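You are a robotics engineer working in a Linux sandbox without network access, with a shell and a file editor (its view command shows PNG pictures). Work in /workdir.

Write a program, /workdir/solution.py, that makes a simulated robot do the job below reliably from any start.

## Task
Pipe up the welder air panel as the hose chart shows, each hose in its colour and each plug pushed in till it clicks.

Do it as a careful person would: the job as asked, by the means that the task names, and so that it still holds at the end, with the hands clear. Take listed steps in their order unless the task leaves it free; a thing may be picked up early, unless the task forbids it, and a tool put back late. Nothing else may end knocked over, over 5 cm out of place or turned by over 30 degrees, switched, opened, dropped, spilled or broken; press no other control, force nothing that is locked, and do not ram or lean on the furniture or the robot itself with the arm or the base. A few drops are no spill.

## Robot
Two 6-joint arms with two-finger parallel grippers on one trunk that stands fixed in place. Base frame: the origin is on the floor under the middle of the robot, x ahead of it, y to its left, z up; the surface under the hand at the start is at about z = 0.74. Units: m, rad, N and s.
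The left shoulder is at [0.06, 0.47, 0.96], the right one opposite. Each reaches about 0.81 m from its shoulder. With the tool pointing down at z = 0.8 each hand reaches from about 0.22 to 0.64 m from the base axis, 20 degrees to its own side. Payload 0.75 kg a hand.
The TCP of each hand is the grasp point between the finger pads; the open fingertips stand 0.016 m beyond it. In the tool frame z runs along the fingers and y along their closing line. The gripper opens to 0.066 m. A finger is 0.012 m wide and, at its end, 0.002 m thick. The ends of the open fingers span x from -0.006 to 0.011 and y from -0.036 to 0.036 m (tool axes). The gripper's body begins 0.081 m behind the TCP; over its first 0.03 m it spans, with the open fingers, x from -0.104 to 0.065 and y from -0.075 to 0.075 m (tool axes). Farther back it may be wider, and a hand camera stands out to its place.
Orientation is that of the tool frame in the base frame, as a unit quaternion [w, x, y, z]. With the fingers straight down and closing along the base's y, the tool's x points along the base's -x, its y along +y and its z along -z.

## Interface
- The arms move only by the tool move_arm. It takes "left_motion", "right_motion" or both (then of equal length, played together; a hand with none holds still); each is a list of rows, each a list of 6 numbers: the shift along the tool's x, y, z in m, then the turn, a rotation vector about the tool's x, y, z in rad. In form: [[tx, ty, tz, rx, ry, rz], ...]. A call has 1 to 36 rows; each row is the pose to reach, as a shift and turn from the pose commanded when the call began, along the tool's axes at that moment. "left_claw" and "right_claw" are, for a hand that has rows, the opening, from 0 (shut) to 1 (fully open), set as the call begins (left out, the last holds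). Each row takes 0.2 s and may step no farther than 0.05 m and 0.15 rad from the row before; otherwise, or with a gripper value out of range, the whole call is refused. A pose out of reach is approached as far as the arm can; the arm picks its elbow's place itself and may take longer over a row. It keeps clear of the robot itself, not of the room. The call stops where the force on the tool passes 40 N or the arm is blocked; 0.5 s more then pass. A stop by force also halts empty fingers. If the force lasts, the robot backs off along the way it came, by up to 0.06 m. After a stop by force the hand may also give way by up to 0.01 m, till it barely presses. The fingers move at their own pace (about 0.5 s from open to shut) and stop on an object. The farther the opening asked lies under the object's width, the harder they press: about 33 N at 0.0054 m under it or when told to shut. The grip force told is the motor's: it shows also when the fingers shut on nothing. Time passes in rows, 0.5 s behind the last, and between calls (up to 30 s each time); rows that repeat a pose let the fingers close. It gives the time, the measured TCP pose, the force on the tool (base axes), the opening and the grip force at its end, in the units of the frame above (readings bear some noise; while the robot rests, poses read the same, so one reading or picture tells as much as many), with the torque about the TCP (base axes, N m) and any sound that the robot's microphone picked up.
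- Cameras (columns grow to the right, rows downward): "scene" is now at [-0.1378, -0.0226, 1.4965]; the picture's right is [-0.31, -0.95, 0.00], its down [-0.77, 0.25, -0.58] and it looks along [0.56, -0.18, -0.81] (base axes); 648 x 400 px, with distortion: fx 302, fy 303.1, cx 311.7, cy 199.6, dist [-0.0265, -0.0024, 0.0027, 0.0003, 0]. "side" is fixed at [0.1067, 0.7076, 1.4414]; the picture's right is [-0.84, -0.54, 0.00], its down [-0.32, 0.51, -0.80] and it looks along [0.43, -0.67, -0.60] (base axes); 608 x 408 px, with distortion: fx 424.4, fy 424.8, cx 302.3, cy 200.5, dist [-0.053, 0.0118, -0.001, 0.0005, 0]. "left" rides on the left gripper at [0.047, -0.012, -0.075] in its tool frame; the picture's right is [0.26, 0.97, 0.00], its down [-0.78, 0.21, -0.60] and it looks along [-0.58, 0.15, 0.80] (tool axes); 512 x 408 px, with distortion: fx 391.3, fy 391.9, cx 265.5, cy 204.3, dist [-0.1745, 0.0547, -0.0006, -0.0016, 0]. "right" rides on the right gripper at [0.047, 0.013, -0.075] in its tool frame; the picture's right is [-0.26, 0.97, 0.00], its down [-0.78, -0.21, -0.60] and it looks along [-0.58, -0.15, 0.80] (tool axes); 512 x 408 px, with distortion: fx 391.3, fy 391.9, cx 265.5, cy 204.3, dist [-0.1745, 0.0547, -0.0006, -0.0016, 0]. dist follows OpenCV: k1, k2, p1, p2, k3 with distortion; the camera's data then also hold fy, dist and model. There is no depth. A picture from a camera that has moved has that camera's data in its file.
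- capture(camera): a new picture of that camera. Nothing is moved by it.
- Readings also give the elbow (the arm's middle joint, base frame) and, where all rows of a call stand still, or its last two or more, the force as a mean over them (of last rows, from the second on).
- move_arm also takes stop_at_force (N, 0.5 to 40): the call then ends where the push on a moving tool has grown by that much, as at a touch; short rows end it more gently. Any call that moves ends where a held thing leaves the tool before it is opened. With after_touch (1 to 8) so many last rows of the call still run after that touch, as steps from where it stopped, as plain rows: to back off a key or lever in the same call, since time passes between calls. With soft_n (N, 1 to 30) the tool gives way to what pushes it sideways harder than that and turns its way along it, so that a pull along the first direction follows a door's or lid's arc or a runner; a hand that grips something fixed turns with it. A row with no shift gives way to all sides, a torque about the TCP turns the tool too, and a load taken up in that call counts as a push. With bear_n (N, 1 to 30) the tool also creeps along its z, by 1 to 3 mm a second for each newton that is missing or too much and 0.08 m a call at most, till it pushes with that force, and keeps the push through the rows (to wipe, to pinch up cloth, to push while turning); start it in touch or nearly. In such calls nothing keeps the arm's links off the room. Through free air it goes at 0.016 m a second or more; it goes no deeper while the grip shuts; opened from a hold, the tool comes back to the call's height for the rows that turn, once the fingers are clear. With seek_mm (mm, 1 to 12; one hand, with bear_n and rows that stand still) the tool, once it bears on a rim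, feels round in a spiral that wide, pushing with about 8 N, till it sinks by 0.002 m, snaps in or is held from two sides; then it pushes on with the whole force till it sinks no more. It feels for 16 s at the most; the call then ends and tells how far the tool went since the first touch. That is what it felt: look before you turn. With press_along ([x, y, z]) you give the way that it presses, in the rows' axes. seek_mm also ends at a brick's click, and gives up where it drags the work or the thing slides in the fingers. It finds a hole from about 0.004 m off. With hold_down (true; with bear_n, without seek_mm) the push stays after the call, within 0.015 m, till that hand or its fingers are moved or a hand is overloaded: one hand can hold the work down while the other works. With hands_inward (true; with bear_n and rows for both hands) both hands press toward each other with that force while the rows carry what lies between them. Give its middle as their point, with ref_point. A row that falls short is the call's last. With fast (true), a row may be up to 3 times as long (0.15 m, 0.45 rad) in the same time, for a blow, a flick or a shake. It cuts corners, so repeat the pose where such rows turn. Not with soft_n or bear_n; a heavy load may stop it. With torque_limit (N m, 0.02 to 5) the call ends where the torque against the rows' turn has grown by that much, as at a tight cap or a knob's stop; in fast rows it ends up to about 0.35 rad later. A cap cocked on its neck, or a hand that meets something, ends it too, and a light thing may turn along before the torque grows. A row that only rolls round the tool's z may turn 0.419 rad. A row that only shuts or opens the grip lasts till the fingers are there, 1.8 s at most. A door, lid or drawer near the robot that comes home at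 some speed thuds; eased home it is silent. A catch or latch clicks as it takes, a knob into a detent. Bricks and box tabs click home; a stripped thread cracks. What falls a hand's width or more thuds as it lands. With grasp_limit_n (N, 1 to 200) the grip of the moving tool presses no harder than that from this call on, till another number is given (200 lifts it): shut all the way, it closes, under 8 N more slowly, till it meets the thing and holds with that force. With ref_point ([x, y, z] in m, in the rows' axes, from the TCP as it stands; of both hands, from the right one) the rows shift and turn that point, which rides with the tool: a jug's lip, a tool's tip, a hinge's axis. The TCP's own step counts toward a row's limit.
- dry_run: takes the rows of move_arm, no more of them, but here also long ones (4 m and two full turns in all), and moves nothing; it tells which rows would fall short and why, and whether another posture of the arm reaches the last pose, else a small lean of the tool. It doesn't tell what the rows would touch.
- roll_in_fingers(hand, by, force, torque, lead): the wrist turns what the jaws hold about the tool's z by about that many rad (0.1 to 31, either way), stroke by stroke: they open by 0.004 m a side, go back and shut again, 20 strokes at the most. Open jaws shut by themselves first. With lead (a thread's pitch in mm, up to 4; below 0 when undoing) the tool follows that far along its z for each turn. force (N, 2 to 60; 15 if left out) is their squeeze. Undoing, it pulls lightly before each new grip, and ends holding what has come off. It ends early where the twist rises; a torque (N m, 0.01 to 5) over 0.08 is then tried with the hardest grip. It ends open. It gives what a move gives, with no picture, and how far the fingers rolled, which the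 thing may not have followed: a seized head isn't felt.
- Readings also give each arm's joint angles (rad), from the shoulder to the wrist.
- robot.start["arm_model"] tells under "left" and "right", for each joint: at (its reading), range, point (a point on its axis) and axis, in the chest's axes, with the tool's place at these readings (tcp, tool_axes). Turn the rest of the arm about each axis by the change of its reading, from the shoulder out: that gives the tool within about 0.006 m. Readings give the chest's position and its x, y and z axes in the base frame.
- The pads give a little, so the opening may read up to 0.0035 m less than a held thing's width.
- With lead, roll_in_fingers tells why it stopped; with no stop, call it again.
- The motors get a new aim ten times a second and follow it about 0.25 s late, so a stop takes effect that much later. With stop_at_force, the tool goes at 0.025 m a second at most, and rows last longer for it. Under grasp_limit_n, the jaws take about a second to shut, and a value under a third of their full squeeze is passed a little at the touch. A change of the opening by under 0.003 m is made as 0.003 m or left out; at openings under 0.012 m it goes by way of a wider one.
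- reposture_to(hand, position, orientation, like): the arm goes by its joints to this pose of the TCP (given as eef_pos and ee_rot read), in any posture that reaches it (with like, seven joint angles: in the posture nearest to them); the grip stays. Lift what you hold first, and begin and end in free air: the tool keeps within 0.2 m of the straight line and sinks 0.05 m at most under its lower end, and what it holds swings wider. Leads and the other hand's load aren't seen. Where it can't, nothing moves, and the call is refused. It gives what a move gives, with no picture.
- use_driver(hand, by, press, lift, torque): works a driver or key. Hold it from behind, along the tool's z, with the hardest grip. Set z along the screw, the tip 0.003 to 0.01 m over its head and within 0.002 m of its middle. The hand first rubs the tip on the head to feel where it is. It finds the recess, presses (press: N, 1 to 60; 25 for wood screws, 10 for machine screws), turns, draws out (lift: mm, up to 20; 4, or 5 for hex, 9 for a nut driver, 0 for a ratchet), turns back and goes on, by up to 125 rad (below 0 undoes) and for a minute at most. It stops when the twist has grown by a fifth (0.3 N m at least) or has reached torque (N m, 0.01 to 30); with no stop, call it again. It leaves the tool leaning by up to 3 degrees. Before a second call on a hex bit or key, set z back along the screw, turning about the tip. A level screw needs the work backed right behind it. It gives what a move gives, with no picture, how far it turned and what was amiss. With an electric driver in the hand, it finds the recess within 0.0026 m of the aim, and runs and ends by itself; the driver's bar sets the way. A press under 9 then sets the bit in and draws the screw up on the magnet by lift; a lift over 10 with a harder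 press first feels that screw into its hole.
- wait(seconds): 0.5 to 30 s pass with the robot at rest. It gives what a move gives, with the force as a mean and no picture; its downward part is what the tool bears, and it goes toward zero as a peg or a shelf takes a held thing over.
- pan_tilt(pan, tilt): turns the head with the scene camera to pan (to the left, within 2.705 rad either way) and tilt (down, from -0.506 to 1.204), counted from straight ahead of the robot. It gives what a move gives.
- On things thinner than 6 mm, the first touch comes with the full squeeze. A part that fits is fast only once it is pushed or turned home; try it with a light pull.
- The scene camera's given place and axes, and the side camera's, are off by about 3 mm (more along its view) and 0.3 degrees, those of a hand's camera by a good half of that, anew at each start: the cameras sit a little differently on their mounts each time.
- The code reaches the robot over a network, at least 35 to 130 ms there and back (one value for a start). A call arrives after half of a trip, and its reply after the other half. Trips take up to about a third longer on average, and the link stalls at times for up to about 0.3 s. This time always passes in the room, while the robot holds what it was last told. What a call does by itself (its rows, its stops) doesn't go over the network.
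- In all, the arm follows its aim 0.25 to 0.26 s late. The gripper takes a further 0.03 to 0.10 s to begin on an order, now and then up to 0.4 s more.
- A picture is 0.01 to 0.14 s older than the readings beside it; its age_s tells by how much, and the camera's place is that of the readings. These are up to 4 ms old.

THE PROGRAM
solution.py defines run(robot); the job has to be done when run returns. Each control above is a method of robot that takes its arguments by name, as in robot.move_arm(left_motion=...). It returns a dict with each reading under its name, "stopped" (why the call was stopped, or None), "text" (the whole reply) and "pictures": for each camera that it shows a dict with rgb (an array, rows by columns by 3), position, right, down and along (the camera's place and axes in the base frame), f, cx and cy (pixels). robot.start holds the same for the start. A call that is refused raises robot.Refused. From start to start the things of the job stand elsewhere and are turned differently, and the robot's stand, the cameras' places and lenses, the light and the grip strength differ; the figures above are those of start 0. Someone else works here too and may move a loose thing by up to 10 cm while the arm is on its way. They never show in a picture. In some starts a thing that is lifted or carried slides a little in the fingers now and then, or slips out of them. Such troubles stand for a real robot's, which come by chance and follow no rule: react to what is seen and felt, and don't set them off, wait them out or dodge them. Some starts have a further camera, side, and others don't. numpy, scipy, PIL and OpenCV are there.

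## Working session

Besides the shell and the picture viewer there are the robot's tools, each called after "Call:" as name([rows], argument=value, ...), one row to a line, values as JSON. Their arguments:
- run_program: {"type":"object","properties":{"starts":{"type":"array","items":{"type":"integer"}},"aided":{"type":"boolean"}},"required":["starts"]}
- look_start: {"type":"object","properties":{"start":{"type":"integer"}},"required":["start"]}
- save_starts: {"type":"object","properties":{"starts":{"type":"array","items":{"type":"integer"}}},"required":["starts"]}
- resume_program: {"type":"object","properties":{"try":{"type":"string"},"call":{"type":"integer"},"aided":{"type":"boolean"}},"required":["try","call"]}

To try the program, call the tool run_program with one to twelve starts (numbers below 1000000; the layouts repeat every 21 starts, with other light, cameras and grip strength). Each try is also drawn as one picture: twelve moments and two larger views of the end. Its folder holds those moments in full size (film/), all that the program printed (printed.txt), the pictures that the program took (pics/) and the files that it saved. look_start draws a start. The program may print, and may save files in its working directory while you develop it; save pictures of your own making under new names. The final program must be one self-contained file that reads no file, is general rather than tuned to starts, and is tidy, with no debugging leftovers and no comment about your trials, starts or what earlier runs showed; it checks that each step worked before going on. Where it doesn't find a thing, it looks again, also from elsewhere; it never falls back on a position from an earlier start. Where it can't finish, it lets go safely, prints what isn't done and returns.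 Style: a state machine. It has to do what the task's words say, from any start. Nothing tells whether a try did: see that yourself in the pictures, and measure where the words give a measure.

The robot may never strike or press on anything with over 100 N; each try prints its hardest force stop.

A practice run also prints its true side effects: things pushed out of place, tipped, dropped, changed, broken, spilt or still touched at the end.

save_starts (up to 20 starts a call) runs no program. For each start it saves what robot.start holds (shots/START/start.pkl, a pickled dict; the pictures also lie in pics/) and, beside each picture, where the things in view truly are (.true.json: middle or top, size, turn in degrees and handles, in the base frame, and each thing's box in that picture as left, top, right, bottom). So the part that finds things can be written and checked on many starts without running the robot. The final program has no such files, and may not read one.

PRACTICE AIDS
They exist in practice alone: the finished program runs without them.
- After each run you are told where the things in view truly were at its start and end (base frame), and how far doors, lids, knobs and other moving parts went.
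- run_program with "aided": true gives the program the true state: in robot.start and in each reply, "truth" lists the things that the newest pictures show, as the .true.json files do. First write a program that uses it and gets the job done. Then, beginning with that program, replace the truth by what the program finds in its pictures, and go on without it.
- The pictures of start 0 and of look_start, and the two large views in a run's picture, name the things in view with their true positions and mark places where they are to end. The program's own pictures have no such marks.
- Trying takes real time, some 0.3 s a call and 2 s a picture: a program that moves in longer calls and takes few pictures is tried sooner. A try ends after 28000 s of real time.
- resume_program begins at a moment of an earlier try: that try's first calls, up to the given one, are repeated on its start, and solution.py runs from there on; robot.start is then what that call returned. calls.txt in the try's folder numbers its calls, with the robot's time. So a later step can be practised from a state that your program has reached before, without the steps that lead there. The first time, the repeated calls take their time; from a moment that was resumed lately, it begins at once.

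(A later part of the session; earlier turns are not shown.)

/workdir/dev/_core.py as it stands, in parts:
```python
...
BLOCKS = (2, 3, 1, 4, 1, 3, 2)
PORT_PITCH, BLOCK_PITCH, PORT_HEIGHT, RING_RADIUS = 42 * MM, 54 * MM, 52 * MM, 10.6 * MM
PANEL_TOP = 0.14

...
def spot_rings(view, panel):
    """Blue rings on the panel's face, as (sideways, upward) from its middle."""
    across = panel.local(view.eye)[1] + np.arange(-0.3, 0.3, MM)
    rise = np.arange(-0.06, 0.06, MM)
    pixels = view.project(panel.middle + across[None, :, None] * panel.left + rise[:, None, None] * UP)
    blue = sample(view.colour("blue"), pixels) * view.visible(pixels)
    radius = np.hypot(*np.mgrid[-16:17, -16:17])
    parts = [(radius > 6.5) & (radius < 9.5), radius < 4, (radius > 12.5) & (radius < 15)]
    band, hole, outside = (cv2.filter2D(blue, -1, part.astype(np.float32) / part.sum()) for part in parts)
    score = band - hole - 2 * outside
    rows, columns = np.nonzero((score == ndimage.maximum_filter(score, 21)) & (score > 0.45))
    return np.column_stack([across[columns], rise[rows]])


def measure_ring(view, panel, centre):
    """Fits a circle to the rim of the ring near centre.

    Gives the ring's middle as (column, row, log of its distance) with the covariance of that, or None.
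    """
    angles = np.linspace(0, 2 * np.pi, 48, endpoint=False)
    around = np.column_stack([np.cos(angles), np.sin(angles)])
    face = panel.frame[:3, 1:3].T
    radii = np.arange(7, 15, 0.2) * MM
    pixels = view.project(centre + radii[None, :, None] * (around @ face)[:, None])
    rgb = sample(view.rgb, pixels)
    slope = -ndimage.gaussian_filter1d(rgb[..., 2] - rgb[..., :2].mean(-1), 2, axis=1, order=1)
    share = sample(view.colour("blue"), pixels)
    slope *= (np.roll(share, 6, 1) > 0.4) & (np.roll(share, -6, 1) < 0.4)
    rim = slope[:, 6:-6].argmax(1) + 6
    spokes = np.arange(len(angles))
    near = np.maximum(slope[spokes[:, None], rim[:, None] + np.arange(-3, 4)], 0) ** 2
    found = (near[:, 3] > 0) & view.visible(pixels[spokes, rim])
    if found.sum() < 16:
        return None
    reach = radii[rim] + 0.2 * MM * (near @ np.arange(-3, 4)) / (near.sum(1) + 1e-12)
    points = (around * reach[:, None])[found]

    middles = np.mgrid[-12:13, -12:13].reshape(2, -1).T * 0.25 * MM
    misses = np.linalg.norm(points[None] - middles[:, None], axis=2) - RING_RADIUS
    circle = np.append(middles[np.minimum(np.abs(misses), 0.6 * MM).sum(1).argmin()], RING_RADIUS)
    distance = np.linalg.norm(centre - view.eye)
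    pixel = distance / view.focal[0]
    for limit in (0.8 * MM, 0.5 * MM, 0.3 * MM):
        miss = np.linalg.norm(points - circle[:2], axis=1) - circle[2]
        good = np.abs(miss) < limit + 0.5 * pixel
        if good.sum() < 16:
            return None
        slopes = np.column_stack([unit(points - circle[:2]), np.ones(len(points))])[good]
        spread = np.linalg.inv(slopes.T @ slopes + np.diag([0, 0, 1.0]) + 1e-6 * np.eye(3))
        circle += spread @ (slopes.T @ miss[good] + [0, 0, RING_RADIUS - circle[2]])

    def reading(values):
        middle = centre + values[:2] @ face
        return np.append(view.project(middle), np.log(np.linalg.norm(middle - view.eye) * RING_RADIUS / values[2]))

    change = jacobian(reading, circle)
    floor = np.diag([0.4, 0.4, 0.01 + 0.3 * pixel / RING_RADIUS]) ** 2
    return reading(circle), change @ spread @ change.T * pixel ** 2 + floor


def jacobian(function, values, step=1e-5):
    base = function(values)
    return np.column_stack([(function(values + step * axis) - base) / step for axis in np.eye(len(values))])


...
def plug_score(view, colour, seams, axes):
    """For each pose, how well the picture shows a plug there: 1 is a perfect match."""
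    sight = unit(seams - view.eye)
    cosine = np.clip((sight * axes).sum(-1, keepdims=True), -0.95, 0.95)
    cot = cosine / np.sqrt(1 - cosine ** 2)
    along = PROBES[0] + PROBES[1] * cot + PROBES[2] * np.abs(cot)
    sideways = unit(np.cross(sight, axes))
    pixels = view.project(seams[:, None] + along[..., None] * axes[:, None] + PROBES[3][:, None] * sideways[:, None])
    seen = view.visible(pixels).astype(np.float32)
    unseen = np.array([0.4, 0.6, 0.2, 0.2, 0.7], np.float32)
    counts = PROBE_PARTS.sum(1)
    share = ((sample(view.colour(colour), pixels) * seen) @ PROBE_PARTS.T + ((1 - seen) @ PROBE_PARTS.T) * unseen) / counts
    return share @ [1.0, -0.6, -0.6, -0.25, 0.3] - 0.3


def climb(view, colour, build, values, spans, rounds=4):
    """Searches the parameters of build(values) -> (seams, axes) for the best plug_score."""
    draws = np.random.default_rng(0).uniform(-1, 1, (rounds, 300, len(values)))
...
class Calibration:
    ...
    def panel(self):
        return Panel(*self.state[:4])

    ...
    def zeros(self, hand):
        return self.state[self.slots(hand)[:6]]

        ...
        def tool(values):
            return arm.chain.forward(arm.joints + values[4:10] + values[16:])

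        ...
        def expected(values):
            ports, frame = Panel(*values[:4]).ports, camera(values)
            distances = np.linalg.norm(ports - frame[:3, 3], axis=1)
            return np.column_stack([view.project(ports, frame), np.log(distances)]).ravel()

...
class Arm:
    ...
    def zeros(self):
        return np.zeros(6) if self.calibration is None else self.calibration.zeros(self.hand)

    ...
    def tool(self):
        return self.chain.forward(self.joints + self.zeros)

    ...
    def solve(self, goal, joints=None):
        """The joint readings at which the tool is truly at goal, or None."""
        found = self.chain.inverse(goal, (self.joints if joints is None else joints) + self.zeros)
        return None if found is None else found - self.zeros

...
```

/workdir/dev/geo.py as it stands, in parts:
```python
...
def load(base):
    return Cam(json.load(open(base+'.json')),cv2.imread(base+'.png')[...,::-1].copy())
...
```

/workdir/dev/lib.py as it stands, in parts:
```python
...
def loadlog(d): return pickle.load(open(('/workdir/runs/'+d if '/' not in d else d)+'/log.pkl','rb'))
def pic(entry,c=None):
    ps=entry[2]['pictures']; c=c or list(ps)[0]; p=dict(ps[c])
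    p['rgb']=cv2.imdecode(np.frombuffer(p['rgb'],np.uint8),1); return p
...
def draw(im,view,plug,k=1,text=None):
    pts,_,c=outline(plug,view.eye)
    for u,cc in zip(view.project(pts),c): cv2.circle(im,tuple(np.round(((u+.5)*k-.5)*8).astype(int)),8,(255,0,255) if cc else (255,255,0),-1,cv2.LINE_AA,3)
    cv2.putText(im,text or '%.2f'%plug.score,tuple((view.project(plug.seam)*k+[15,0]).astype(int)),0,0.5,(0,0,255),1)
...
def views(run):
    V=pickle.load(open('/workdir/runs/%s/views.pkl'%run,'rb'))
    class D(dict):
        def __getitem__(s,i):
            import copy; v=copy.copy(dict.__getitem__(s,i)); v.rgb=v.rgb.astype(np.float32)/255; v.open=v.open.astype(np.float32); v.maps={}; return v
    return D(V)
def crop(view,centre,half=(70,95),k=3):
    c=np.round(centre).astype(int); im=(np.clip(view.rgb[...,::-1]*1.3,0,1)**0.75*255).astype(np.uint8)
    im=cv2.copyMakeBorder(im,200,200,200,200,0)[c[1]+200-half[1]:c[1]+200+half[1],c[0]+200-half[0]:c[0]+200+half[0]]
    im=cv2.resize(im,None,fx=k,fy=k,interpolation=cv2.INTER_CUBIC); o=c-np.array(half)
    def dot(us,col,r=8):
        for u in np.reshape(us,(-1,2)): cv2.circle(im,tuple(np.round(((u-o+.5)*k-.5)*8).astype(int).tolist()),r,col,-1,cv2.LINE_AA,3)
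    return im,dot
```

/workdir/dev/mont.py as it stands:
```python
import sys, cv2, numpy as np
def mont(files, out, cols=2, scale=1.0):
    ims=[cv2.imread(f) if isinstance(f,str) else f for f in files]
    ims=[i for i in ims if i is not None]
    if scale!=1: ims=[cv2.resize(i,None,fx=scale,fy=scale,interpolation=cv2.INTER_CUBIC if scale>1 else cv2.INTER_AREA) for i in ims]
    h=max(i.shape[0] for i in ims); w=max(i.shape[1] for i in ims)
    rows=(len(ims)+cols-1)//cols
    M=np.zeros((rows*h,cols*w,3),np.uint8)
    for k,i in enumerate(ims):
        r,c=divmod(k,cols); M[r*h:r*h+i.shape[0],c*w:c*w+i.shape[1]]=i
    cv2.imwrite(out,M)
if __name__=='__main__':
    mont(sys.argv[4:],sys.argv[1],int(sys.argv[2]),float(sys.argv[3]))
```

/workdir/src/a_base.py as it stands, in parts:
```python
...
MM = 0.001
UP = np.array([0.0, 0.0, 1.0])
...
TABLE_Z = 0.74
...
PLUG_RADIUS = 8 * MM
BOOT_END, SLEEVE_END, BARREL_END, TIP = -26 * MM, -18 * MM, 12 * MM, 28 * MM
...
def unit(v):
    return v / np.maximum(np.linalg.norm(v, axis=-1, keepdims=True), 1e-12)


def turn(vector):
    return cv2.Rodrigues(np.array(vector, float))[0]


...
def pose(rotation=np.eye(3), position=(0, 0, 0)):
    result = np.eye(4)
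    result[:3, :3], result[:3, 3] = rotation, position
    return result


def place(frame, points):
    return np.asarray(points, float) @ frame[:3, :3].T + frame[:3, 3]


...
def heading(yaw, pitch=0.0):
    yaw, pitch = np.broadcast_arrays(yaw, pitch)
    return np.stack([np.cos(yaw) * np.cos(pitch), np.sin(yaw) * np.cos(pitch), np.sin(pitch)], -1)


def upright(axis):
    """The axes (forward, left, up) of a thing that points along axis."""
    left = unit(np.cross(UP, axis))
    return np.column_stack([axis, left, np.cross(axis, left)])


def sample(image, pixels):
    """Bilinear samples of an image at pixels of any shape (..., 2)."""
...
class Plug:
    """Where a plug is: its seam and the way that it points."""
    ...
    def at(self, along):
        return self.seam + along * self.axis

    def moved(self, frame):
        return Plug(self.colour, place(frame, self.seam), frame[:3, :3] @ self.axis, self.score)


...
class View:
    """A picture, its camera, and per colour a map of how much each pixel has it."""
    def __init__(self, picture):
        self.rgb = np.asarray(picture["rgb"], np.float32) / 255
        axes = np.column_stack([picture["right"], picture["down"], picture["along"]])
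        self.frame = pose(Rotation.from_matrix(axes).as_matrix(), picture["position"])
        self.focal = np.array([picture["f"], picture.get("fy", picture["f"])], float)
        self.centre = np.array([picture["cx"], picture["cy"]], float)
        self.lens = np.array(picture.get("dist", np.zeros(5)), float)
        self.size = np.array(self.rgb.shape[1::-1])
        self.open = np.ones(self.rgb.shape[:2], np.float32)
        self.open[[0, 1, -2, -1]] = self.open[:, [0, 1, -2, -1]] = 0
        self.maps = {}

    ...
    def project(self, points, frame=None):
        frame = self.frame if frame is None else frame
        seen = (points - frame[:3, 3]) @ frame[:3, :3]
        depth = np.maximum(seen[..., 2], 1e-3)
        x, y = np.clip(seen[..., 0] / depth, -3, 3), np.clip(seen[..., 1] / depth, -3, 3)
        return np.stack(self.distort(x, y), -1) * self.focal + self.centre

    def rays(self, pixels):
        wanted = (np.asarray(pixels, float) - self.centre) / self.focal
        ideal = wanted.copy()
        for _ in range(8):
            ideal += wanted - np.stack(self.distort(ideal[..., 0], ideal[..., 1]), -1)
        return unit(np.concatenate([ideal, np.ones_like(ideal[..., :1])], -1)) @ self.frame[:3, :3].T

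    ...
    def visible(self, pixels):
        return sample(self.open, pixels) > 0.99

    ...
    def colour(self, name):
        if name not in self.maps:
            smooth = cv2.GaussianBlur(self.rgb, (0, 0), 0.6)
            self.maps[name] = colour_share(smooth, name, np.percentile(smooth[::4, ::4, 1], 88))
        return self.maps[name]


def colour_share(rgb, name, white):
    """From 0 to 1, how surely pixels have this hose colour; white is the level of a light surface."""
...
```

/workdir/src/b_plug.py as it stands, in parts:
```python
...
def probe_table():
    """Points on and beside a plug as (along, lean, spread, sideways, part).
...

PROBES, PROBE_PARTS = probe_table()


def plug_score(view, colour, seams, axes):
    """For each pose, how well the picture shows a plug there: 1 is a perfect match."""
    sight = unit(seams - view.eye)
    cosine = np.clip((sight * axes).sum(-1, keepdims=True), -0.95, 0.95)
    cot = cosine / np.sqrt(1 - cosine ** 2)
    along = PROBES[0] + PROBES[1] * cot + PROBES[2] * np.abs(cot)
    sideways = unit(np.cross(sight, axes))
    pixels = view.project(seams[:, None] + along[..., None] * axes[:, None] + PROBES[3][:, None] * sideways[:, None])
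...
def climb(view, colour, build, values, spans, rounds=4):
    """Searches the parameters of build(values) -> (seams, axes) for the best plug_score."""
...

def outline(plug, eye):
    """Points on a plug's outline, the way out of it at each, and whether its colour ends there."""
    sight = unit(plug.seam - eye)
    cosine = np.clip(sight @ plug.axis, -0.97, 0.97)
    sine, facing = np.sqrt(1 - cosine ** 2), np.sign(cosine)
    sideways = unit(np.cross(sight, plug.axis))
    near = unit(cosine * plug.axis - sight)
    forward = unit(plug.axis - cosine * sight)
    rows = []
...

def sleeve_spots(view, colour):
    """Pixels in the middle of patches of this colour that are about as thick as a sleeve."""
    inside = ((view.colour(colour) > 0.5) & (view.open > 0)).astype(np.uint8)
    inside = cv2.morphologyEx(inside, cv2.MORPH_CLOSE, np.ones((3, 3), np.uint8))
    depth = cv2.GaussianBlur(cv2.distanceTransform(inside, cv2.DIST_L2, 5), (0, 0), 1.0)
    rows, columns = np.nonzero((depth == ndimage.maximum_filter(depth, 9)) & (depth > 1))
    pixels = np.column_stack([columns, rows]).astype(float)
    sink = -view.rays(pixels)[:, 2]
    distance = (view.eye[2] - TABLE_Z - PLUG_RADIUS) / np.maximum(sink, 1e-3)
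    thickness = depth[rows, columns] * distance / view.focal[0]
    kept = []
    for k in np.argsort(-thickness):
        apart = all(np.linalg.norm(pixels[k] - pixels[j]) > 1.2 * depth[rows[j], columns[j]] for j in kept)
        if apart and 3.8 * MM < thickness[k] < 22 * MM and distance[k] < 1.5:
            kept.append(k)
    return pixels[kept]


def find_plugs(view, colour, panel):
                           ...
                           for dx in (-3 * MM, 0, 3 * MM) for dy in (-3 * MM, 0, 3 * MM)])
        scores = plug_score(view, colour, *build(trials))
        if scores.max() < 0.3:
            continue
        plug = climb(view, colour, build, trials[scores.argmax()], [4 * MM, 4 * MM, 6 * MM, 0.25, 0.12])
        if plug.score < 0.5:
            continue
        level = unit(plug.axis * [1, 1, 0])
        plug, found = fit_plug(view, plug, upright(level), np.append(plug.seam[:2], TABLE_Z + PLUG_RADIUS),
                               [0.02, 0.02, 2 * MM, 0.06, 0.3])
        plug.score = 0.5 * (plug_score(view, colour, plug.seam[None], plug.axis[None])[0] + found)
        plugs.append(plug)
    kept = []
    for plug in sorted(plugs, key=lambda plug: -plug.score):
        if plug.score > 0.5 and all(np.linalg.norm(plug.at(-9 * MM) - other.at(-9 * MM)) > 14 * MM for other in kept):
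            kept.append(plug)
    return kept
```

```bash
cd /workdir; python - <<'E'
import re
s=open('src/b_plug.py').read()
a=s.index('def outline('); b=s.index('def sleeve_spots')
new='''def pierces(starts, ways, sign):
    """Whether rays in a plug's own axes meet its body, ahead of their starts (sign 1) or behind (-1)."""
    steps = sign * np.arange(1, 50) * MM
    points = starts[:, None] + steps[:, None] * ways[:, None]
    radii = np.interp(points[..., 0], *PROFILE, left=0, right=0)
    return (np.hypot(points[..., 1], points[..., 2]) < radii - 0.15 * MM).any(1)


def outline(plug, eye):
    """The edges of a plug that the eye sees.

    Gives points in the plug's own axes, the way across the edge at each, and whether its colour ends there.
    """
    eye = (eye - plug.seam) @ upright(plug.axis)
    forward, near = np.array([1.0, 0, 0]), unit(eye * [0, 1, 1])
    sideways = np.cross(forward, near)
    rows = []
    for along, radius, way, kind, step in RIMS:
        angles = np.radians(np.arange(-180, 180, step))[:, None]
        radial = np.cos(angles) * near + np.sin(angles) * sideways
        points = MM * (along * forward + radius * radial)
        across = unit(np.cross(np.cross(forward, radial), points - eye))
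        across *= way * np.sign(across[:, :1])
        rows += [(point, out, kind) for point, out in zip(points, across) if abs(out[0]) > 0.15]
    for along in FLANKS * MM:
        radius = np.interp(along, *PROFILE)
        cosine = min(radius / np.hypot(*eye[1:]), 1)
        for sign in (-1, 1):
            out = cosine * near + sign * np.sqrt(1 - cosine ** 2) * sideways
            rows.append((along * forward + radius * out, out, "coloured" if along < 0 else "steel"))
    ball = (TIP - 3 * MM) * forward
    ahead = unit(np.cross(sideways, ball - eye))
    for angle in np.radians(np.arange(-75, 76, 15)):
        out = np.cos(angle) * ahead * np.sign(ahead[0]) + np.sin(angle) * sideways
        rows.append((ball + 3 * MM * out, out, "steel"))
    points, across, kinds = (np.array(column) for column in zip(*rows))
    beside = points + 0.5 * MM * across * np.isin(kinds, ("coloured", "steel"))[:, None]
    sight = unit(points - eye)
    free = ~pierces(beside, sight, 1) | np.isin(kinds, ("seam", "crease"))
    kept = free & ~pierces(beside, sight, -1)
    return points[kept], across[kept], np.isin(kinds[kept], ("coloured", "seam"))


def fit_plug(view, plug, axes, middle, slack, reaches=(2.5, 1.8, 1.2, 0.8)):
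    """Fits a plug's outline to the picture's edges; its score tells the share of them that is found.

    The plug is expected at middle, pointing along the first of axes; slack tells how far off it may
    be along the three axes and in its turn about the second and third.
    """
    def build(values):
        return Plug(plug.colour, middle + axes @ values[:3], axes @ heading(values[4], values[3]))

    local = axes.T @ plug.axis
    values = np.append(axes.T @ (plug.seam - middle), [np.arcsin(local[2]), np.arctan2(local[1], local[0])])
    pixel = np.linalg.norm(plug.seam - view.eye) / view.focal[0]
    for reach in reaches:
        now = build(values)
        body, across, coloured = outline(now, view.eye)
        frame = pose(upright(now.axis), now.seam)
        starts = view.project(place(frame, body))
        normals = unit(view.project(place(frame, body + MM * across)) - starts)
        span = reach * MM / pixel + 1
        steps = np.arange(-span - 2, span + 2.01, 0.5)
        pixels = starts[:, None] + steps[:, None] * normals[:, None]
        rgb = ndimage.gaussian_filter1d(sample(view.smooth, pixels), 1.4, axis=1, order=1)
        strength = np.linalg.norm(rgb, axis=2)
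        share = sample(view.colour(plug.colour), pixels)
        drop = np.clip(np.roll(share, 4, 1) - np.roll(share, -4, 1), 0, 0.5) * 2
        strength[coloured] *= (0.1 + drop)[coloured]
        best = (strength * np.exp(-0.5 * (steps / span) ** 2))[:, 4:-4].argmax(1) + 4
        rows = np.arange(len(body))
        peak = strength[rows[:, None], best[:, None] + np.arange(-2, 3)] ** 2
        offsets = steps[best] + 0.5 * (peak @ np.arange(-2, 3)) / (peak.sum(1) + 1e-12)
        seen = view.visible(starts) & view.visible(starts + 3 * normals)
        weights = seen * np.minimum(strength[rows, best] / np.where(coloured, 0.02, 0.012), 1)

        def misses(trial):
            moved = build(trial)
            spin = turn(np.cross(now.axis, moved.axis)) @ frame[:3, :3]
            return ((view.project(moved.seam + body @ spin.T) - starts) * normals).sum(1) - offsets

        slopes, first = jacobian(misses, values), values
        for _ in range(6):
            miss = slopes @ (values - first) - offsets
            trust = weights / (1 + (miss / (0.5 + 0.2 * reach * MM / pixel)) ** 2) ** 2
            pull = 1 / np.array(slack) ** 2 / (1 + (values / slack / 2) ** 2)
            values = values - np.linalg.solve((slopes.T * trust) @ slopes + np.diag(pull),
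                                              slopes.T @ (trust * miss) + pull * values)
    plug = build(values)
    plug.score = np.sum(np.sqrt(weights) / (1 + (miss / (0.8 + 0.15 * MM / pixel)) ** 4)) / max(seen.sum(), 30)
    return plug


def fit_held(view, expected):
    """The plug between the fingers, in tool axes; expected is about where it should be."""
    guess = expected.moved(view.tool)
    left = -view.tool[:3, 1] * np.sign(upright(guess.axis)[:, 1] @ -view.tool[:3, 1])
    axes = np.column_stack([guess.axis, left, np.cross(guess.axis, left)])
    fits = []
    for pitch in np.radians([0, -9, 9, -18, 18, -27, 27]):
        def build(trials):
            return guess.seam + trials @ axes.T, np.tile(axes @ heading(0, pitch), (len(trials), 1))

        plug = climb(view, expected.colour, build, np.zeros(3), [10 * MM, 3 * MM, 6 * MM])
        for start in [plug] + [guess] * (pitch == 0):
            fits.append(fit_plug(view, start, axes, guess.seam, [5 * MM, 1.5 * MM, 3 * MM, 0.15, 0.02]))
    best = max(fits, key=lambda plug: plug.score - 0.15 * np.linalg.norm(plug.axis - guess.axis))
    return best.moved(np.linalg.inv(view.tool))


'''
s=s[:a]+new+s[b:]
s=s.replace('''PROBES, PROBE_PARTS = probe_table()
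''','''PROBES, PROBE_PARTS = probe_table()

# A plug's radius along its axis, its rims as (along, radius, way out, kind, degrees between points),
# and the stations at which its flanks are sought.
PROFILE = MM * np.array([[-34, -26.1, -26, -18.1, -18, -17, 11.5, 12, 12.1, 20, 22, 25, 27, 28],
                         [3, 3, 3.6, 5, 7, 8, 8, 7.6, 2.8, 2.8, 3.2, 3.1, 2.2, 0]])
RIMS = ((0, 8, 1, "seam", 9), (-17.4, 7.7, -1, "coloured", 10), (11.8, 7.8, 1, "steel", 12),
        (-18, 5.05, 1, "crease", 18), (-26, 3.5, 1, "crease", 24))
FLANKS = np.array([-30, -27.5, -24.5, -22, -19.5, -15, -12.5, -10, -7.5, -5, -2.5, 2, 4.5, 7, 9.5, 15, 22.5])
''')
s=s.replace('''        plug, found = fit_plug(view, plug, upright(level), np.append(plug.seam[:2], TABLE_Z + PLUG_RADIUS),
                               [0.02, 0.02, 2 * MM, 0.06, 0.3])
        plug.score = 0.5 * (plug_score(view, colour, plug.seam[None], plug.axis[None])[0] + found)''','''        plug = fit_plug(view, plug, upright(level), np.append(plug.seam[:2], TABLE_Z + PLUG_RADIUS),
                        [0.02, 0.02, 2 * MM, 0.06, 0.3])
        plug.score = 0.5 * (plug_score(view, colour, plug.seam[None], plug.axis[None])[0] + plug.score)''')
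open('src/b_plug.py','w').write(s)
s=open('src/a_base.py').read()
s=s.replace('''        self.rgb = np.asarray(picture["rgb"], np.float32) / 255
''','''        self.rgb = np.asarray(picture["rgb"], np.float32) / 255
        self.smooth = cv2.GaussianBlur(self.rgb, (0, 0), 0.6)
''').replace('''            smooth = cv2.GaussianBlur(self.rgb, (0, 0), 0.6)
            self.maps[name] = colour_share(smooth, name, np.percentile(smooth[::4, ::4, 1], 88))''','''            self.maps[name] = colour_share(self.smooth, name, np.percentile(self.smooth[::4, ::4, 1], 88))''')
open('src/a_base.py','w').write(s)
s=open('dev/lib.py').read()
s=s.replace("v.open=v.open.astype(np.float32); v.maps={}","v.smooth=cv2.GaussianBlur(v.rgb,(0,0),0.6); v.open=v.open.astype(np.float32); v.maps={}")
s=s.replace("    pts,_,c=outline(plug,view.eye)\n","    pts,_,c=outline(plug,view.eye); pts=place(pose(upright(plug.axis),plug.seam),pts)\n")
s+='''
def overlay(v,p,half=(60,85),k=3,text=''):
    im,dot=crop(v,v.project(p.at(-0.004)),half,k); pts,_,cc=outline(p,v.eye); u=v.project(place(pose(upright(p.axis),p.seam),pts)); vis=v.visible(u)
    dot(u[vis&cc],(255,0,255),10); dot(u[vis&~cc],(255,255,0),10); dot(u[~vis],(0,0,255),6); cv2.putText(im,text,(3,16),0,0.55,(0,255,255),2); return im
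'''
open('dev/lib.py','w').write(s)
E
cd dev; cat > z3.py <<'E'
from lib import *
GRIP = np.array([2 * MM, 0, 12 * MM])
def hold(axis, tilt, roll=0.0): return upright(axis) @ turn([roll, 0, 0]) @ turn([0, -tilt, 0]) @ np.diag([-1.0, 1, -1])
H=hold(np.array([1.,0,0]),0.55); ims=[]
for run,jobs in (('004_start1',{'red':[16,18,20,22,29,41,43,45,47,49,160,162,164,166],'blue':[62,64,66,68,87,89,91,93,112,114,116,118,125,138,140,142,144,146]}),('004_start13',{'red':[16,18,20,22,42,44,46,48,146,148,150,152,171,173,175],'blue':[66,68,98,100,102,104]})):
    V=views(run)
    for c,idx in jobs.items():
        for i in idx:
            v=V[i]; e=Plug(c,GRIP+0.009*H[0],H[0]); t=time.time(); p=fit_held(v,e)
            print(run[9:],i,c,np.round(1000*H@(p.seam-e.seam),1),'tip',np.round(1000*H@(p.at(TIP)-e.at(TIP)),1),np.round(np.degrees(H@p.axis)[1:],1),'%.2f %.2fs'%(p.score,time.time()-t))
            if (run[9:],i) in [('1',18),('1',22),('1',29),('1',68),('1',125),('1',146),('1',166),('13',18),('13',66),('13',173),('13',100),('13',150)]: ims.append(overlay(v,p.moved(v.tool),text=str(i)))
mont(ims,'../pics/a.png',4)
E
python z3.py
```

```text
Traceback (most recent call last):
  File "/workdir/dev/z3.py", line 9, in <module>
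    v=V[i]; e=Plug(c,GRIP+0.009*H[0],H[0]); t=time.time(); p=fit_held(v,e)
                                                             ~~~~~~~~^^^^^
  File "/workdir/dev/_core.py", line 453, in fit_held
    for start in [plug] + [guess] * (pitch == 0):
                          ~~~~~~~~^~~~~~~~~~~~~~
TypeError: can't multiply sequence by non-int of type 'numpy.bool'
```

View /workdir/pics/a.png

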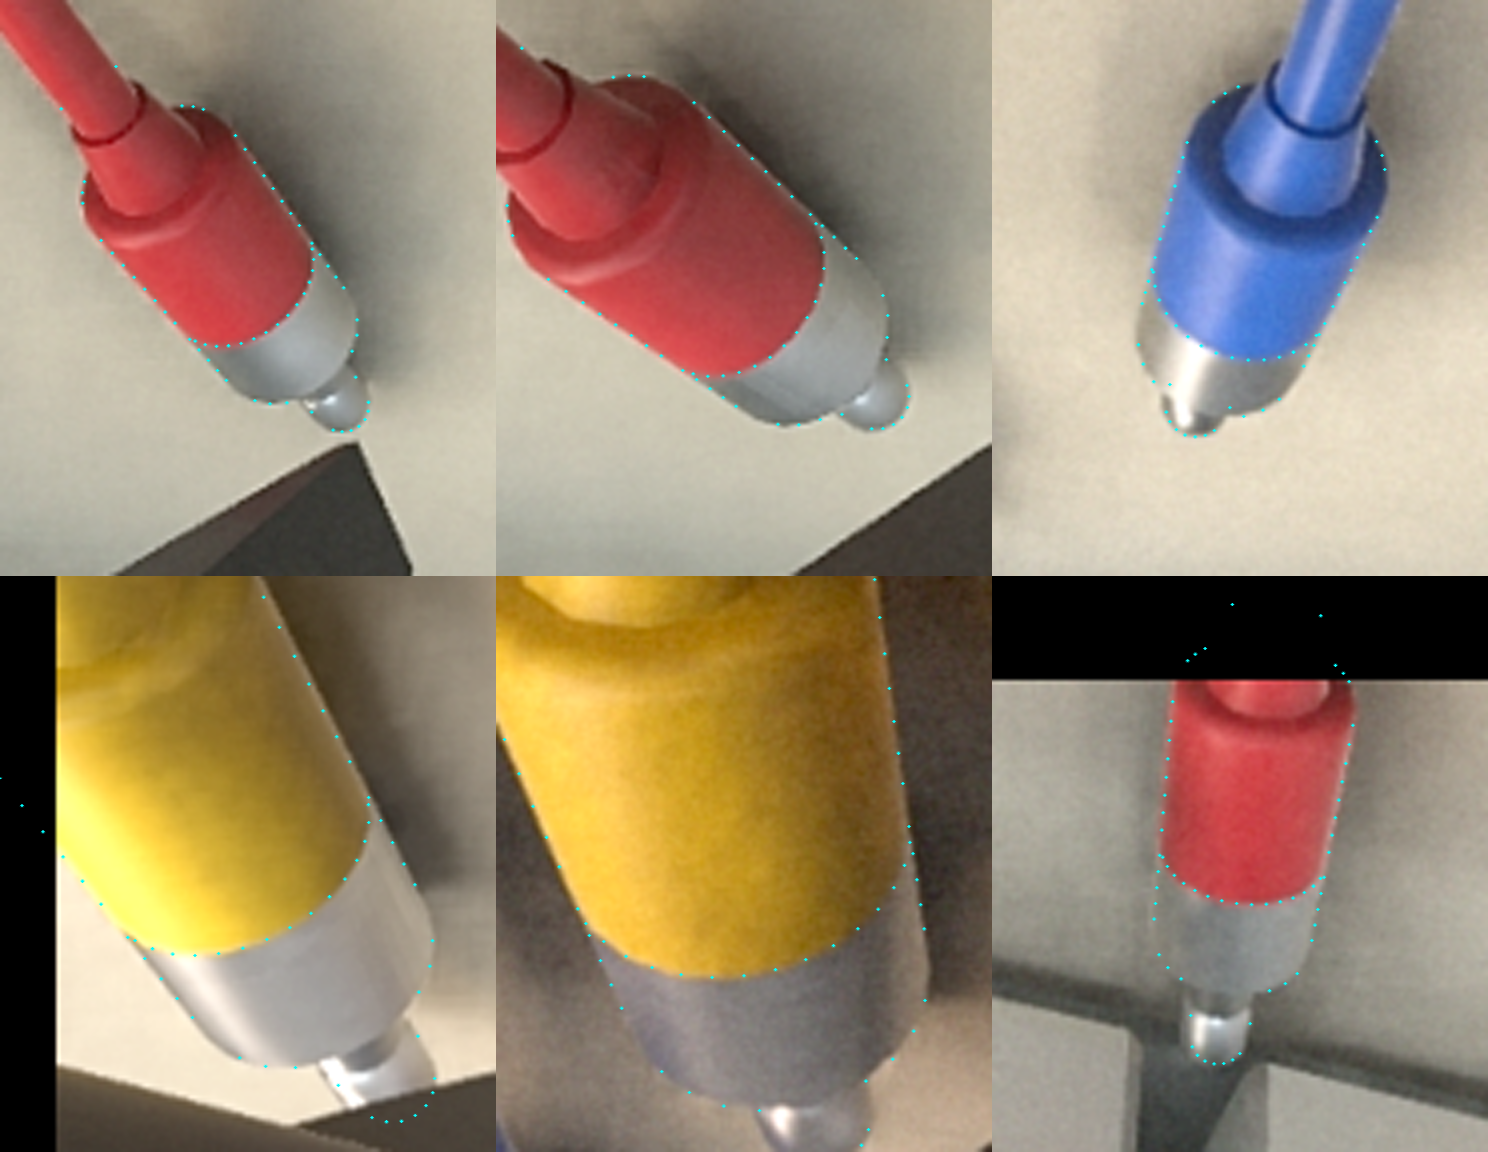

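```bash
cd /workdir; python - <<'E'
s=open('src/b_plug.py').read()
a=s.index('def fit_held('); b=s.index('def sleeve_spots')
s=s[:a]+'''def fit_held(view, expected):
    """The plug between the fingers, in tool axes; expected is about where it should be."""
    guess, axes = expected.moved(view.tool), view.tool[:3, :3] @ expected.axes()
    starts = [guess]
    for pitch in np.radians(np.arange(-27, 28, 9)):
        def build(trials):
            return guess.seam + trials @ axes.T, np.tile(axes @ heading(0, pitch), (len(trials), 1))

        starts.append(climb(view, expected.colour, build, np.zeros(3), [10 * MM, 3 * MM, 6 * MM]))
    fits = [fit_plug(view, start, axes, guess.seam, [5 * MM, 1.5 * MM, 3 * MM, 0.15, 0.02]) for start in starts]
    best = max(fits, key=lambda plug: plug.score - 0.15 * np.linalg.norm(plug.axis - guess.axis))
    return best.moved(np.linalg.inv(view.tool))


'''+s[b:]
open('src/b_plug.py','w').write(s)
s=open('src/a_base.py').read()
s=s.replace('''    def moved(self, frame):
        return Plug(''','''    def axes(self):
        """Its axes (forward, left, up), with left as near to y as can be."""
        up = unit(np.cross(self.axis, [0, 1, 0]))
        return np.column_stack([self.axis, np.cross(up, self.axis), up])

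    def moved(self, frame):
        return Plug(''')
open('src/a_base.py','w').write(s)
E
cd dev; python z3.py
```

```text
1 16 red [-1.2 -1.  -0.3] tip [-1.2 -1.2  0.3] [-0.5  1.3] 0.74 0.12s
1 18 red [-2.2 -1.   0.3] tip [-2.2 -1.1  0.7] [-0.1  0.9] 0.78 0.12s
1 20 red [-2.  -1.1  0.2] tip [-2.1 -1.3  0.6] [-0.4  1. ] 0.80 0.11s
1 22 red [-2.1 -1.1  0.2] tip [-2.1 -1.2  0.7] [-0.3  1.1] 0.80 0.11s
1 29 red [-7.9 -1.   1. ] tip [-11.9  -0.7  15.4] [ 0.7 29.4] 0.79 0.11s
1 41 red [ 0.6 -0.6 -0.3] tip [ 0.5 -0.2  1.2] [1.  3.1] 0.81 0.11s
1 43 red [ 0.4 -0.9 -0.1] tip [ 0.3 -0.5  1.6] [0.8 3.5] 0.68 0.12s
1 45 red [ 0.4 -0.7 -0.2] tip [ 0.3 -0.2  1.4] [1.1 3.2] 0.78 0.11s
1 47 red [-0.5 -0.8  0.2] tip [-0.5 -0.4  1.4] [0.7 2.4] 0.76 0.11s
1 49 red [-1.4 -1.  -1.1] tip [-1.5 -0.9 -3.5] [ 0.1 -4.9] 0.83 0.11s
1 160 red [ 1.8 -1.2  0.1] tip [ 1.8 -1.4  1. ] [-0.4  1.8] 0.78 0.11s
1 162 red [ 0.8 -1.1  0.5] tip [ 0.8 -1.2  1.2] [-0.1  1.4] 0.78 0.11s
1 164 red [ 0.2 -1.1  0.6] tip [ 0.2 -1.2  0.9] [-0.3  0.7] 0.75 0.11s
1 166 red [ 0.1 -0.9  0.6] tip [ 0.1 -1.1  1. ] [-0.4  0.9] 0.78 0.11s
1 62 blue [-1.9 -0.5 -0.4] tip [-1.9 -0.1  0.7] [0.9 2.2] 0.78 0.11s
1 64 blue [-3.4 -0.8  0.3] tip [-3.4 -0.5  1.4] [0.6 2.2] 0.79 0.11s
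1 66 blue [-3.1 -0.8  0.1] tip [-3.1 -0.5  1.3] [0.5 2.5] 0.81 0.11s
1 68 blue [-3.6 -0.8  0.3] tip [-3.6 -0.5  0.9] [0.6 1.2] 0.74 0.11s
1 87 blue [-0.3 -0.8 -0.6] tip [-0.4 -1.   0.4] [-0.4  2.1] 0.82 0.12s
1 89 blue [-0.8 -0.8 -0.3] tip [-0.8 -0.9  0.7] [-0.2  2.2] 0.83 0.11s
1 91 blue [-0.5 -0.7 -0.5] tip [-0.5 -0.7  0.6] [-0.   2.2] 0.78 0.11s
1 93 blue [-0.7 -0.7 -0.4] tip [-0.7 -0.8  0.8] [-0.1  2.5] 0.73 0.11s
1 112 blue [-0.  -3.1  0.4] tip [-0.  -3.1  1.3] [-0.1  1.8] 0.73 0.11s
1 114 blue [ 1.  -2.7  0.5] tip [ 0.9 -2.8  1.9] [-0.2  2.8] 0.79 0.11s
1 116 blue [ 1.3 -2.7  0.7] tip [ 1.3 -2.7  2.2] [0.1 3.1] 0.80 0.11s
1 118 blue [ 1.6 -2.7  0.6] tip [ 1.6 -2.8  1.8] [-0.2  2.4] 0.81 0.11s
1 125 blue [-7.5 -2.6  7.2] tip [-9.6 -2.6 17.8] [-0.  21.8] 0.84 0.11s
1 138 blue [ 2.2 -1.8  0.6] tip [ 2.2 -1.8  1.6] [0.1 2.1] 0.70 0.10s
1 140 blue [ 1.9 -1.7  0.8] tip [ 1.9 -1.7  1.8] [0.  2.2] 0.77 0.11s
1 142 blue [ 1.4 -1.6  0.9] tip [ 1.4 -1.5  2. ] [0.1 2.2] 0.78 0.11s
1 144 blue [-1.1 -1.6  1.8] tip [-1.1 -1.9  1.4] [-0.7 -0.8] 0.79 0.11s
1 146 blue [-0.8 -1.6  1.6] tip [-1.  -1.5  4.9] [0.1 6.7] 0.75 0.11s
13 16 red [-0.9  0.7 -0.6] tip [-1.   1.1  0.2] [0.8 1.7] 0.76 0.11s
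13 18 red [-2.   0.7  0.2] tip [-2.   1.2  0.7] [1.1 1.2] 0.82 0.11s
13 20 red [-1.9  0.6  0.2] tip [-1.9  0.8  1. ] [0.4 1.6] 0.80 0.11s
13 22 red [-0.8  0.7 -0.4] tip [-0.8  0.9  0.5] [0.4 1.8] 0.83 0.11s
13 42 red [-0.1  0.6 -0.1] tip [-0.1  0.6  0.5] [-0.1  1. ] 0.74 0.11s
13 44 red [-1.   0.8  0.6] tip [-1.   1.2  1. ] [0.9 0.9] 0.82 0.11s
13 46 red [-0.5  0.7  0.3] tip [-0.5  0.9  1.1] [0.5 1.5] 0.80 0.11s
13 48 red [-0.5  0.7  0.4] tip [-0.5  1.   1.1] [0.5 1.5] 0.81 0.11s
13 146 red [-0.2  0.2  1.3] tip [-0.2  0.1  1.9] [-0.2  1.3] 0.77 0.11s
13 148 red [-0.2  0.1  1.1] tip [-0.2 -0.1  2. ] [-0.4  1.8] 0.75 0.11s
13 150 red [-1.2  0.2  1.6] tip [-1.3  0.4  2.3] [0.4 1.4] 0.72 0.11s
13 152 red [-0.1  0.   1.1] tip [-0.2 -0.2  2. ] [-0.5  1.9] 0.76 0.11s
13 171 red [ 0.2 -0.3  0.7] tip [ 0.2 -0.7  1.9] [-0.8  2.6] 0.34 0.11s
13 173 red [ 3.2  0.2 11.9] tip [ 3.2  0.5 11.1] [ 0.6 -1.5] 0.69 0.11s
13 175 red [ 3.4  0.2 11.8] tip [ 3.4  0.2 11. ] [-0.  -1.6] 0.74 0.11s
13 66 blue [10.7  1.  11.3] tip [10.2 -0.6 16.1] [-3.2  9.9] 0.56 0.11s
13 68 blue [24.6  3.   6.9] tip [23.9  2.6 13.4] [-0.7 13.4] 0.60 0.11s
13 98 blue [-0.9 -0.3  1.9] tip [-0.9 -0.2  2.4] [0.1 1.2] 0.71 0.11s
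13 100 blue [-0.7 -0.3  1.8] tip [-0.8 -0.4  2.5] [-0.2  1.4] 0.77 0.11s
13 102 blue [-1.3 -0.1  2.1] tip [-1.3  0.2  2.4] [0.6 0.7] 0.77 0.11s
13 104 blue [-0.7 -0.2  1.8] tip [-0.7  0.   2.5] [0.4 1.4] 0.74 0.11s
```

View /workdir/pics/a.png

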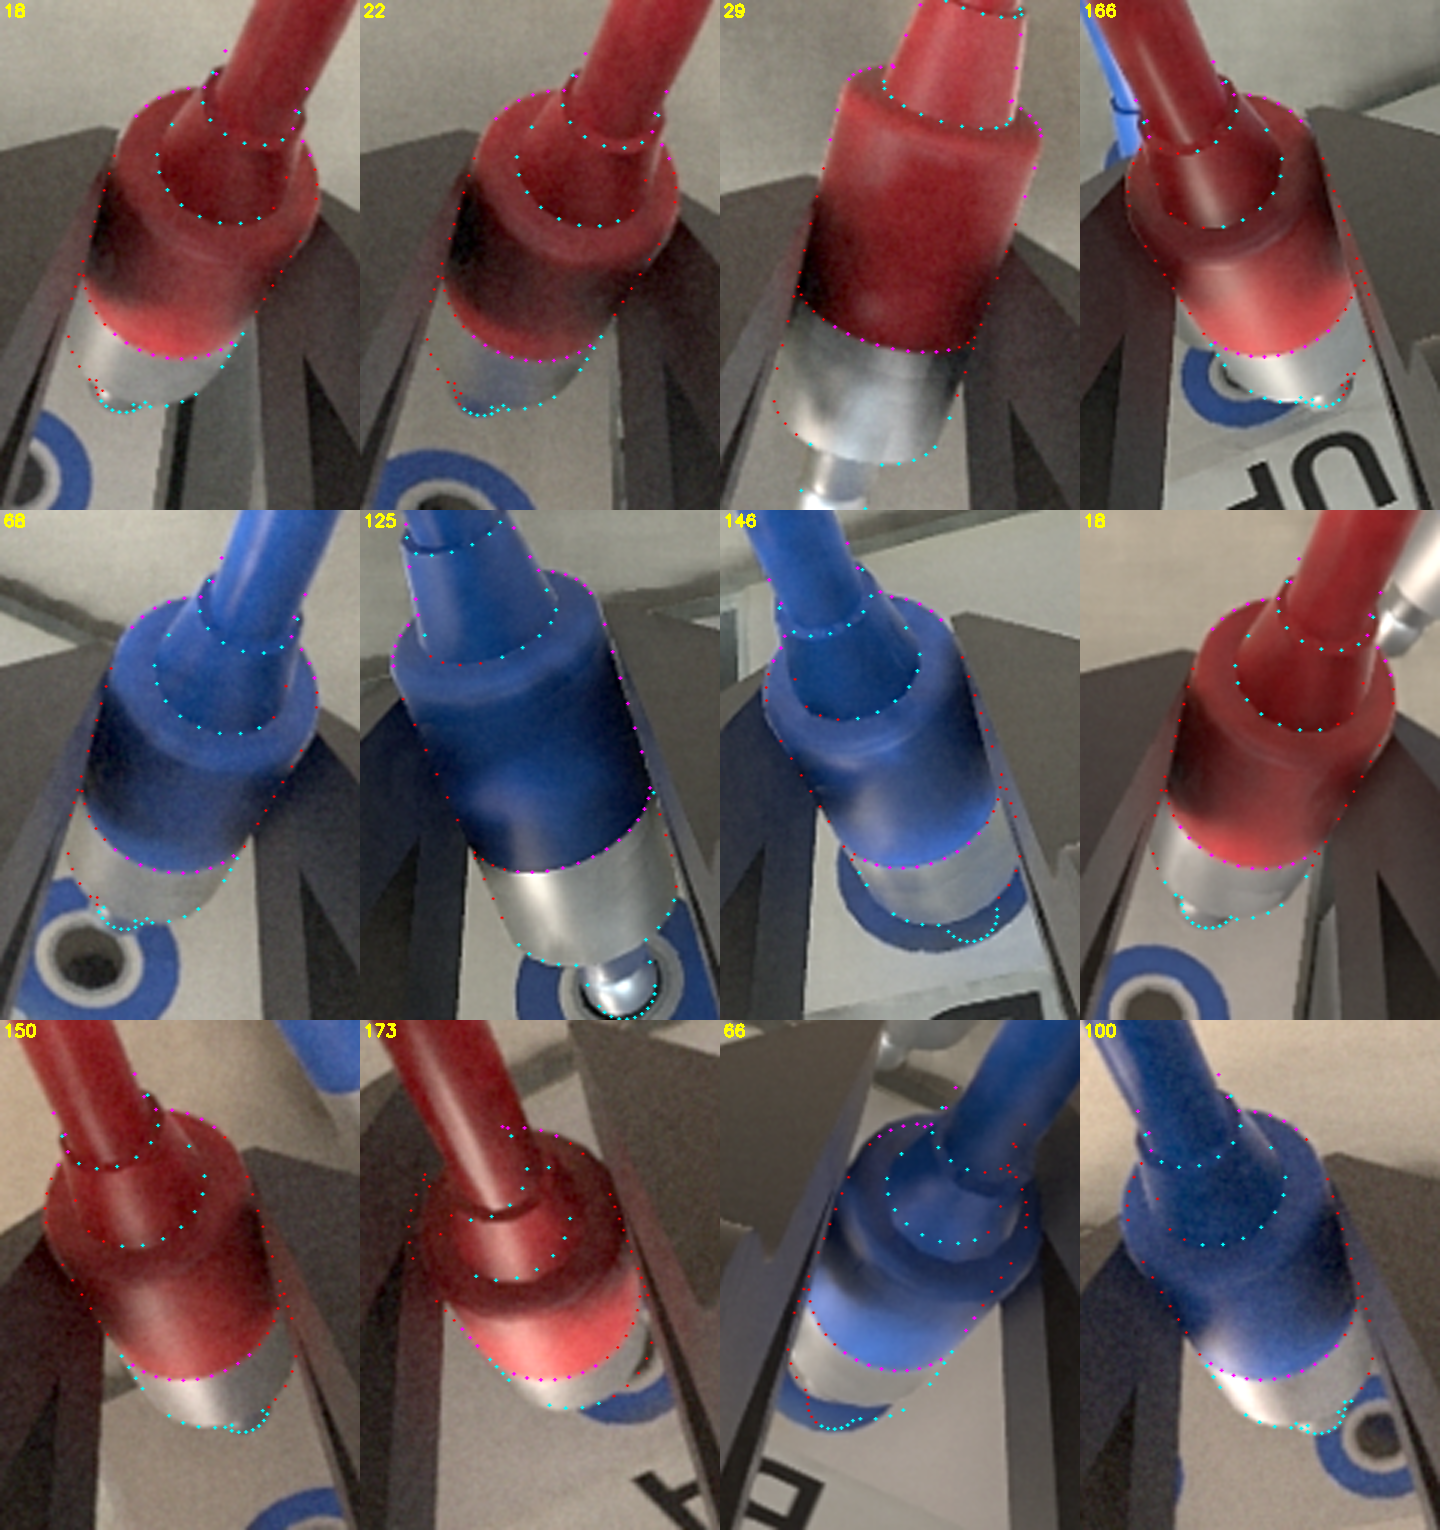

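```bash
cd /workdir; python - <<'E'
s=open('src/b_panel.py').read()
a=s.index('    blue = sample(view.colour("blue"), pixels) * view.visible(pixels)'); b=s.index('    rows, columns = np.nonzero((score')
s=s[:a]+'''    seen = view.visible(pixels).astype(np.float32)
    blue = sample(view.colour("blue"), pixels) * seen
    radius = np.hypot(*np.mgrid[-16:17, -16:17])
    parts = [(radius > 6.5) & (radius < 9.5), radius < 4.5, (radius > 12) & (radius < 15)]
    kernels = [part.astype(np.float32) / part.sum() for part in parts]
    band, hole, outside = (cv2.filter2D(blue, -1, kernel) / np.maximum(cv2.filter2D(seen, -1, kernel), least)
                           for kernel, least in zip(kernels, (0.6, 0.3, 0.4)))
    score = band - hole - 2 * outside
'''+s[b:]
a=s.index('def measure_ring'); b=s.index('def jacobian')
s=s[:a]+'''def measure_ring(view, panel, centre):
    """Fits circles to the outer and inner rim of the ring near centre.

    Gives the ring's middle as (column, row, log of its distance) with the covariance of that, or None.
    """
    angles = np.linspace(0, 2 * np.pi, 48, endpoint=False)
    around = np.column_stack([np.cos(angles), np.sin(angles)])
    face = panel.frame[:3, 1:3].T
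    radii = np.arange(2, 15, 0.2) * MM
    pixels = view.project(centre + radii[None, :, None] * (around @ face)[:, None])
    rgb = sample(view.rgb, pixels)
    slope = ndimage.gaussian_filter1d(rgb[..., 2] - rgb[..., :2].mean(-1), 2, axis=1, order=1)
    share = sample(view.colour("blue"), pixels)
    spokes = np.arange(len(angles))
    points, wanted = [], []
    for radius, sign in ((RING_RADIUS, -1), (RING_INSIDE, 1)):
        rise = sign * slope * (np.roll(share, -6 * sign, 1) > 0.4) * (np.roll(share, 6 * sign, 1) < 0.4)
        rim = (rise * (np.abs(radii - radius) < 3 * MM))[:, 4:-4].argmax(1) + 4
        near = np.maximum(rise[spokes[:, None], rim[:, None] + np.arange(-3, 4)], 0) ** 2
        found = (near[:, 3] > 0) & view.visible(pixels[spokes, rim])
        reach = radii[rim] + 0.2 * MM * (near @ np.arange(-3, 4)) / (near.sum(1) + 1e-12)
        points += list((around * reach[:, None])[found])
        wanted += [radius] * found.sum()
    if len(points) < 24:
        return None
    points, wanted = np.array(points), np.array(wanted)

    middles = np.mgrid[-12:13, -12:13].reshape(2, -1).T * 0.25 * MM
    misses = np.linalg.norm(points[None] - middles[:, None], axis=2) - wanted
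    circle = np.append(middles[np.minimum(np.abs(misses), 0.6 * MM).sum(1).argmin()], RING_RADIUS)
    pixel = np.linalg.norm(centre - view.eye) / view.focal[0]
    for limit in (0.8 * MM, 0.5 * MM, 0.3 * MM):
        miss = np.linalg.norm(points - circle[:2], axis=1) - wanted * circle[2] / RING_RADIUS
        good = np.abs(miss) < limit + 0.5 * pixel
        if good.sum() < 24 or np.sum(good & (wanted == RING_RADIUS)) < 12:
            return None
        slopes = np.column_stack([unit(points - circle[:2]), wanted / RING_RADIUS])[good]
        spread = np.linalg.inv(slopes.T @ slopes + np.diag([0, 0, 1.0]) + 1e-6 * np.eye(3))
        circle += spread @ (slopes.T @ miss[good] + [0, 0, RING_RADIUS - circle[2]])

    def reading(values):
        middle = centre + values[:2] @ face
        return np.append(view.project(middle), np.log(np.linalg.norm(middle - view.eye) * RING_RADIUS / values[2]))

    change = jacobian(reading, circle)
    floor = np.diag([0.4, 0.4, 0.01 + 0.3 * pixel / RING_RADIUS]) ** 2
    DBG.append((pixel, circle[2], np.median(miss[wanted < RING_RADIUS]), np.median(miss[wanted == RING_RADIUS]), good.sum()))
    return reading(circle), change @ spread @ change.T * pixel ** 2 + floor


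DBG = []
'''+s[b:]
open('src/b_panel.py','w').write(s)
s=open('src/a_base.py').read()
s=s.replace('''PORT_PITCH, BLOCK_PITCH, PORT_HEIGHT, RING_RADIUS = 42 * MM, 54 * MM, 52 * MM, 10.6 * MM
''','''PORT_PITCH, BLOCK_PITCH, PORT_HEIGHT = 42 * MM, 54 * MM, 52 * MM
RING_RADIUS, RING_INSIDE = 10.6 * MM, 5.8 * MM
''')
open('src/a_base.py','w').write(s)
E
cd dev; cat > z4.py <<'E'
from lib import *
import _core
for run in ('004_start1','004_start13'):
    V=views(run)
    for i in V:
        v=V[i]
        for sp in spot_rings(v,v.panel): measure_ring(v,v.panel,place(v.panel.frame,np.append(0,sp)))
D=np.array(_core.DBG); D[:,:4]*=1000
for lo,hi in ((0,.35),(.35,.45),(.45,.6),(.6,.8),(.8,2)):
    m=(D[:,0]>lo)&(D[:,0]<=hi); print(lo,hi,m.sum(),np.nanmedian(D[m],0),np.nanstd(D[m],0))
E
python z4.py 2>/dev/null
```

```text
0 0.35 25 [ 0.3329 10.6431  0.1914 -0.1556 58.    ] [ 0.0225  0.1915  0.0672  0.0698 22.872 ]
0.35 0.45 47 [ 0.4093 10.5744  0.2459 -0.1751 56.    ] [ 0.0272  0.2193  0.0779  0.059  23.4789]
0.45 0.6 83 [ 0.5017 10.6319  0.2949 -0.1676 96.    ] [ 0.0412  0.1593  0.1046  0.0582 21.5249]
0.6 0.8 22 [ 0.6704 10.6074  0.2291 -0.1467 96.    ] [ 0.049   0.0868  0.1923  0.1116 19.8438]
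0.8 2 86 [ 0.933  10.5265  0.2728 -0.1519 96.    ] [ 0.07    0.1235  0.1544  0.0907 12.7558]
```

```bash
cd /workdir; sed -i 's/RING_RADIUS, RING_INSIDE = 10.6 \* MM, 5.8 \* MM/RING_RADIUS, RING_INSIDE = 10.5 * MM, 6.05 * MM/' src/a_base.py; sed -i '/DBG/d' src/b_panel.py; cd dev; cat > z5.py <<'E'
from lib import *
V=views('004_start1')
def tri(obs):
    A=np.zeros((3,3)); b=np.zeros(3)
    for v,u in obs:
        r=v.rays(np.array(u,float)); P=np.eye(3)-np.outer(r,r); A+=P; b+=P@v.eye
    return np.linalg.solve(A,b)
P=V[152].panel
print(P.local(tri([(V[128],(269,398)),(V[152],(393,351))]))+[0,0,P.middle[2]])
L=loadlog('004_start1'); sc=View(pic(L[4])); ims=[]
def rect(v,depth):
    ys=np.arange(0.42,-0.42,-0.00056); zs=np.arange(0.94,0.735,-0.00056)
    pts=P.middle*[1,1,0]+depth*P.inward+ys[None,:,None]*P.left+zs[:,None,None]*UP
    im=(sample(v.rgb,v.project(pts))[...,::-1]*255).astype(np.uint8).copy()
    for z in np.arange(0.76,0.94,0.02): r=int((0.94-z)/0.00056); cv2.line(im,(0,r),(1500,r),(0,255,255),1); cv2.putText(im,'%.2f'%z,(0,r),0,0.5,(0,0,255),1)
    return im
st=pickle.load(open('/workdir/shots/1/start.pkl','rb')); print(list(st['pictures']))
ims=[rect(sc,0.0),rect(sc,0.03)]
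if 'side' in st['pictures']: ims.append(rect(View(st['pictures']['side']),0.03))
mont(ims,'../pics/a.png',1)
E
python z5.py
```

```text
[ 0.024  -0.3307  0.8868]
['scene', 'right', 'left', 'side']
```

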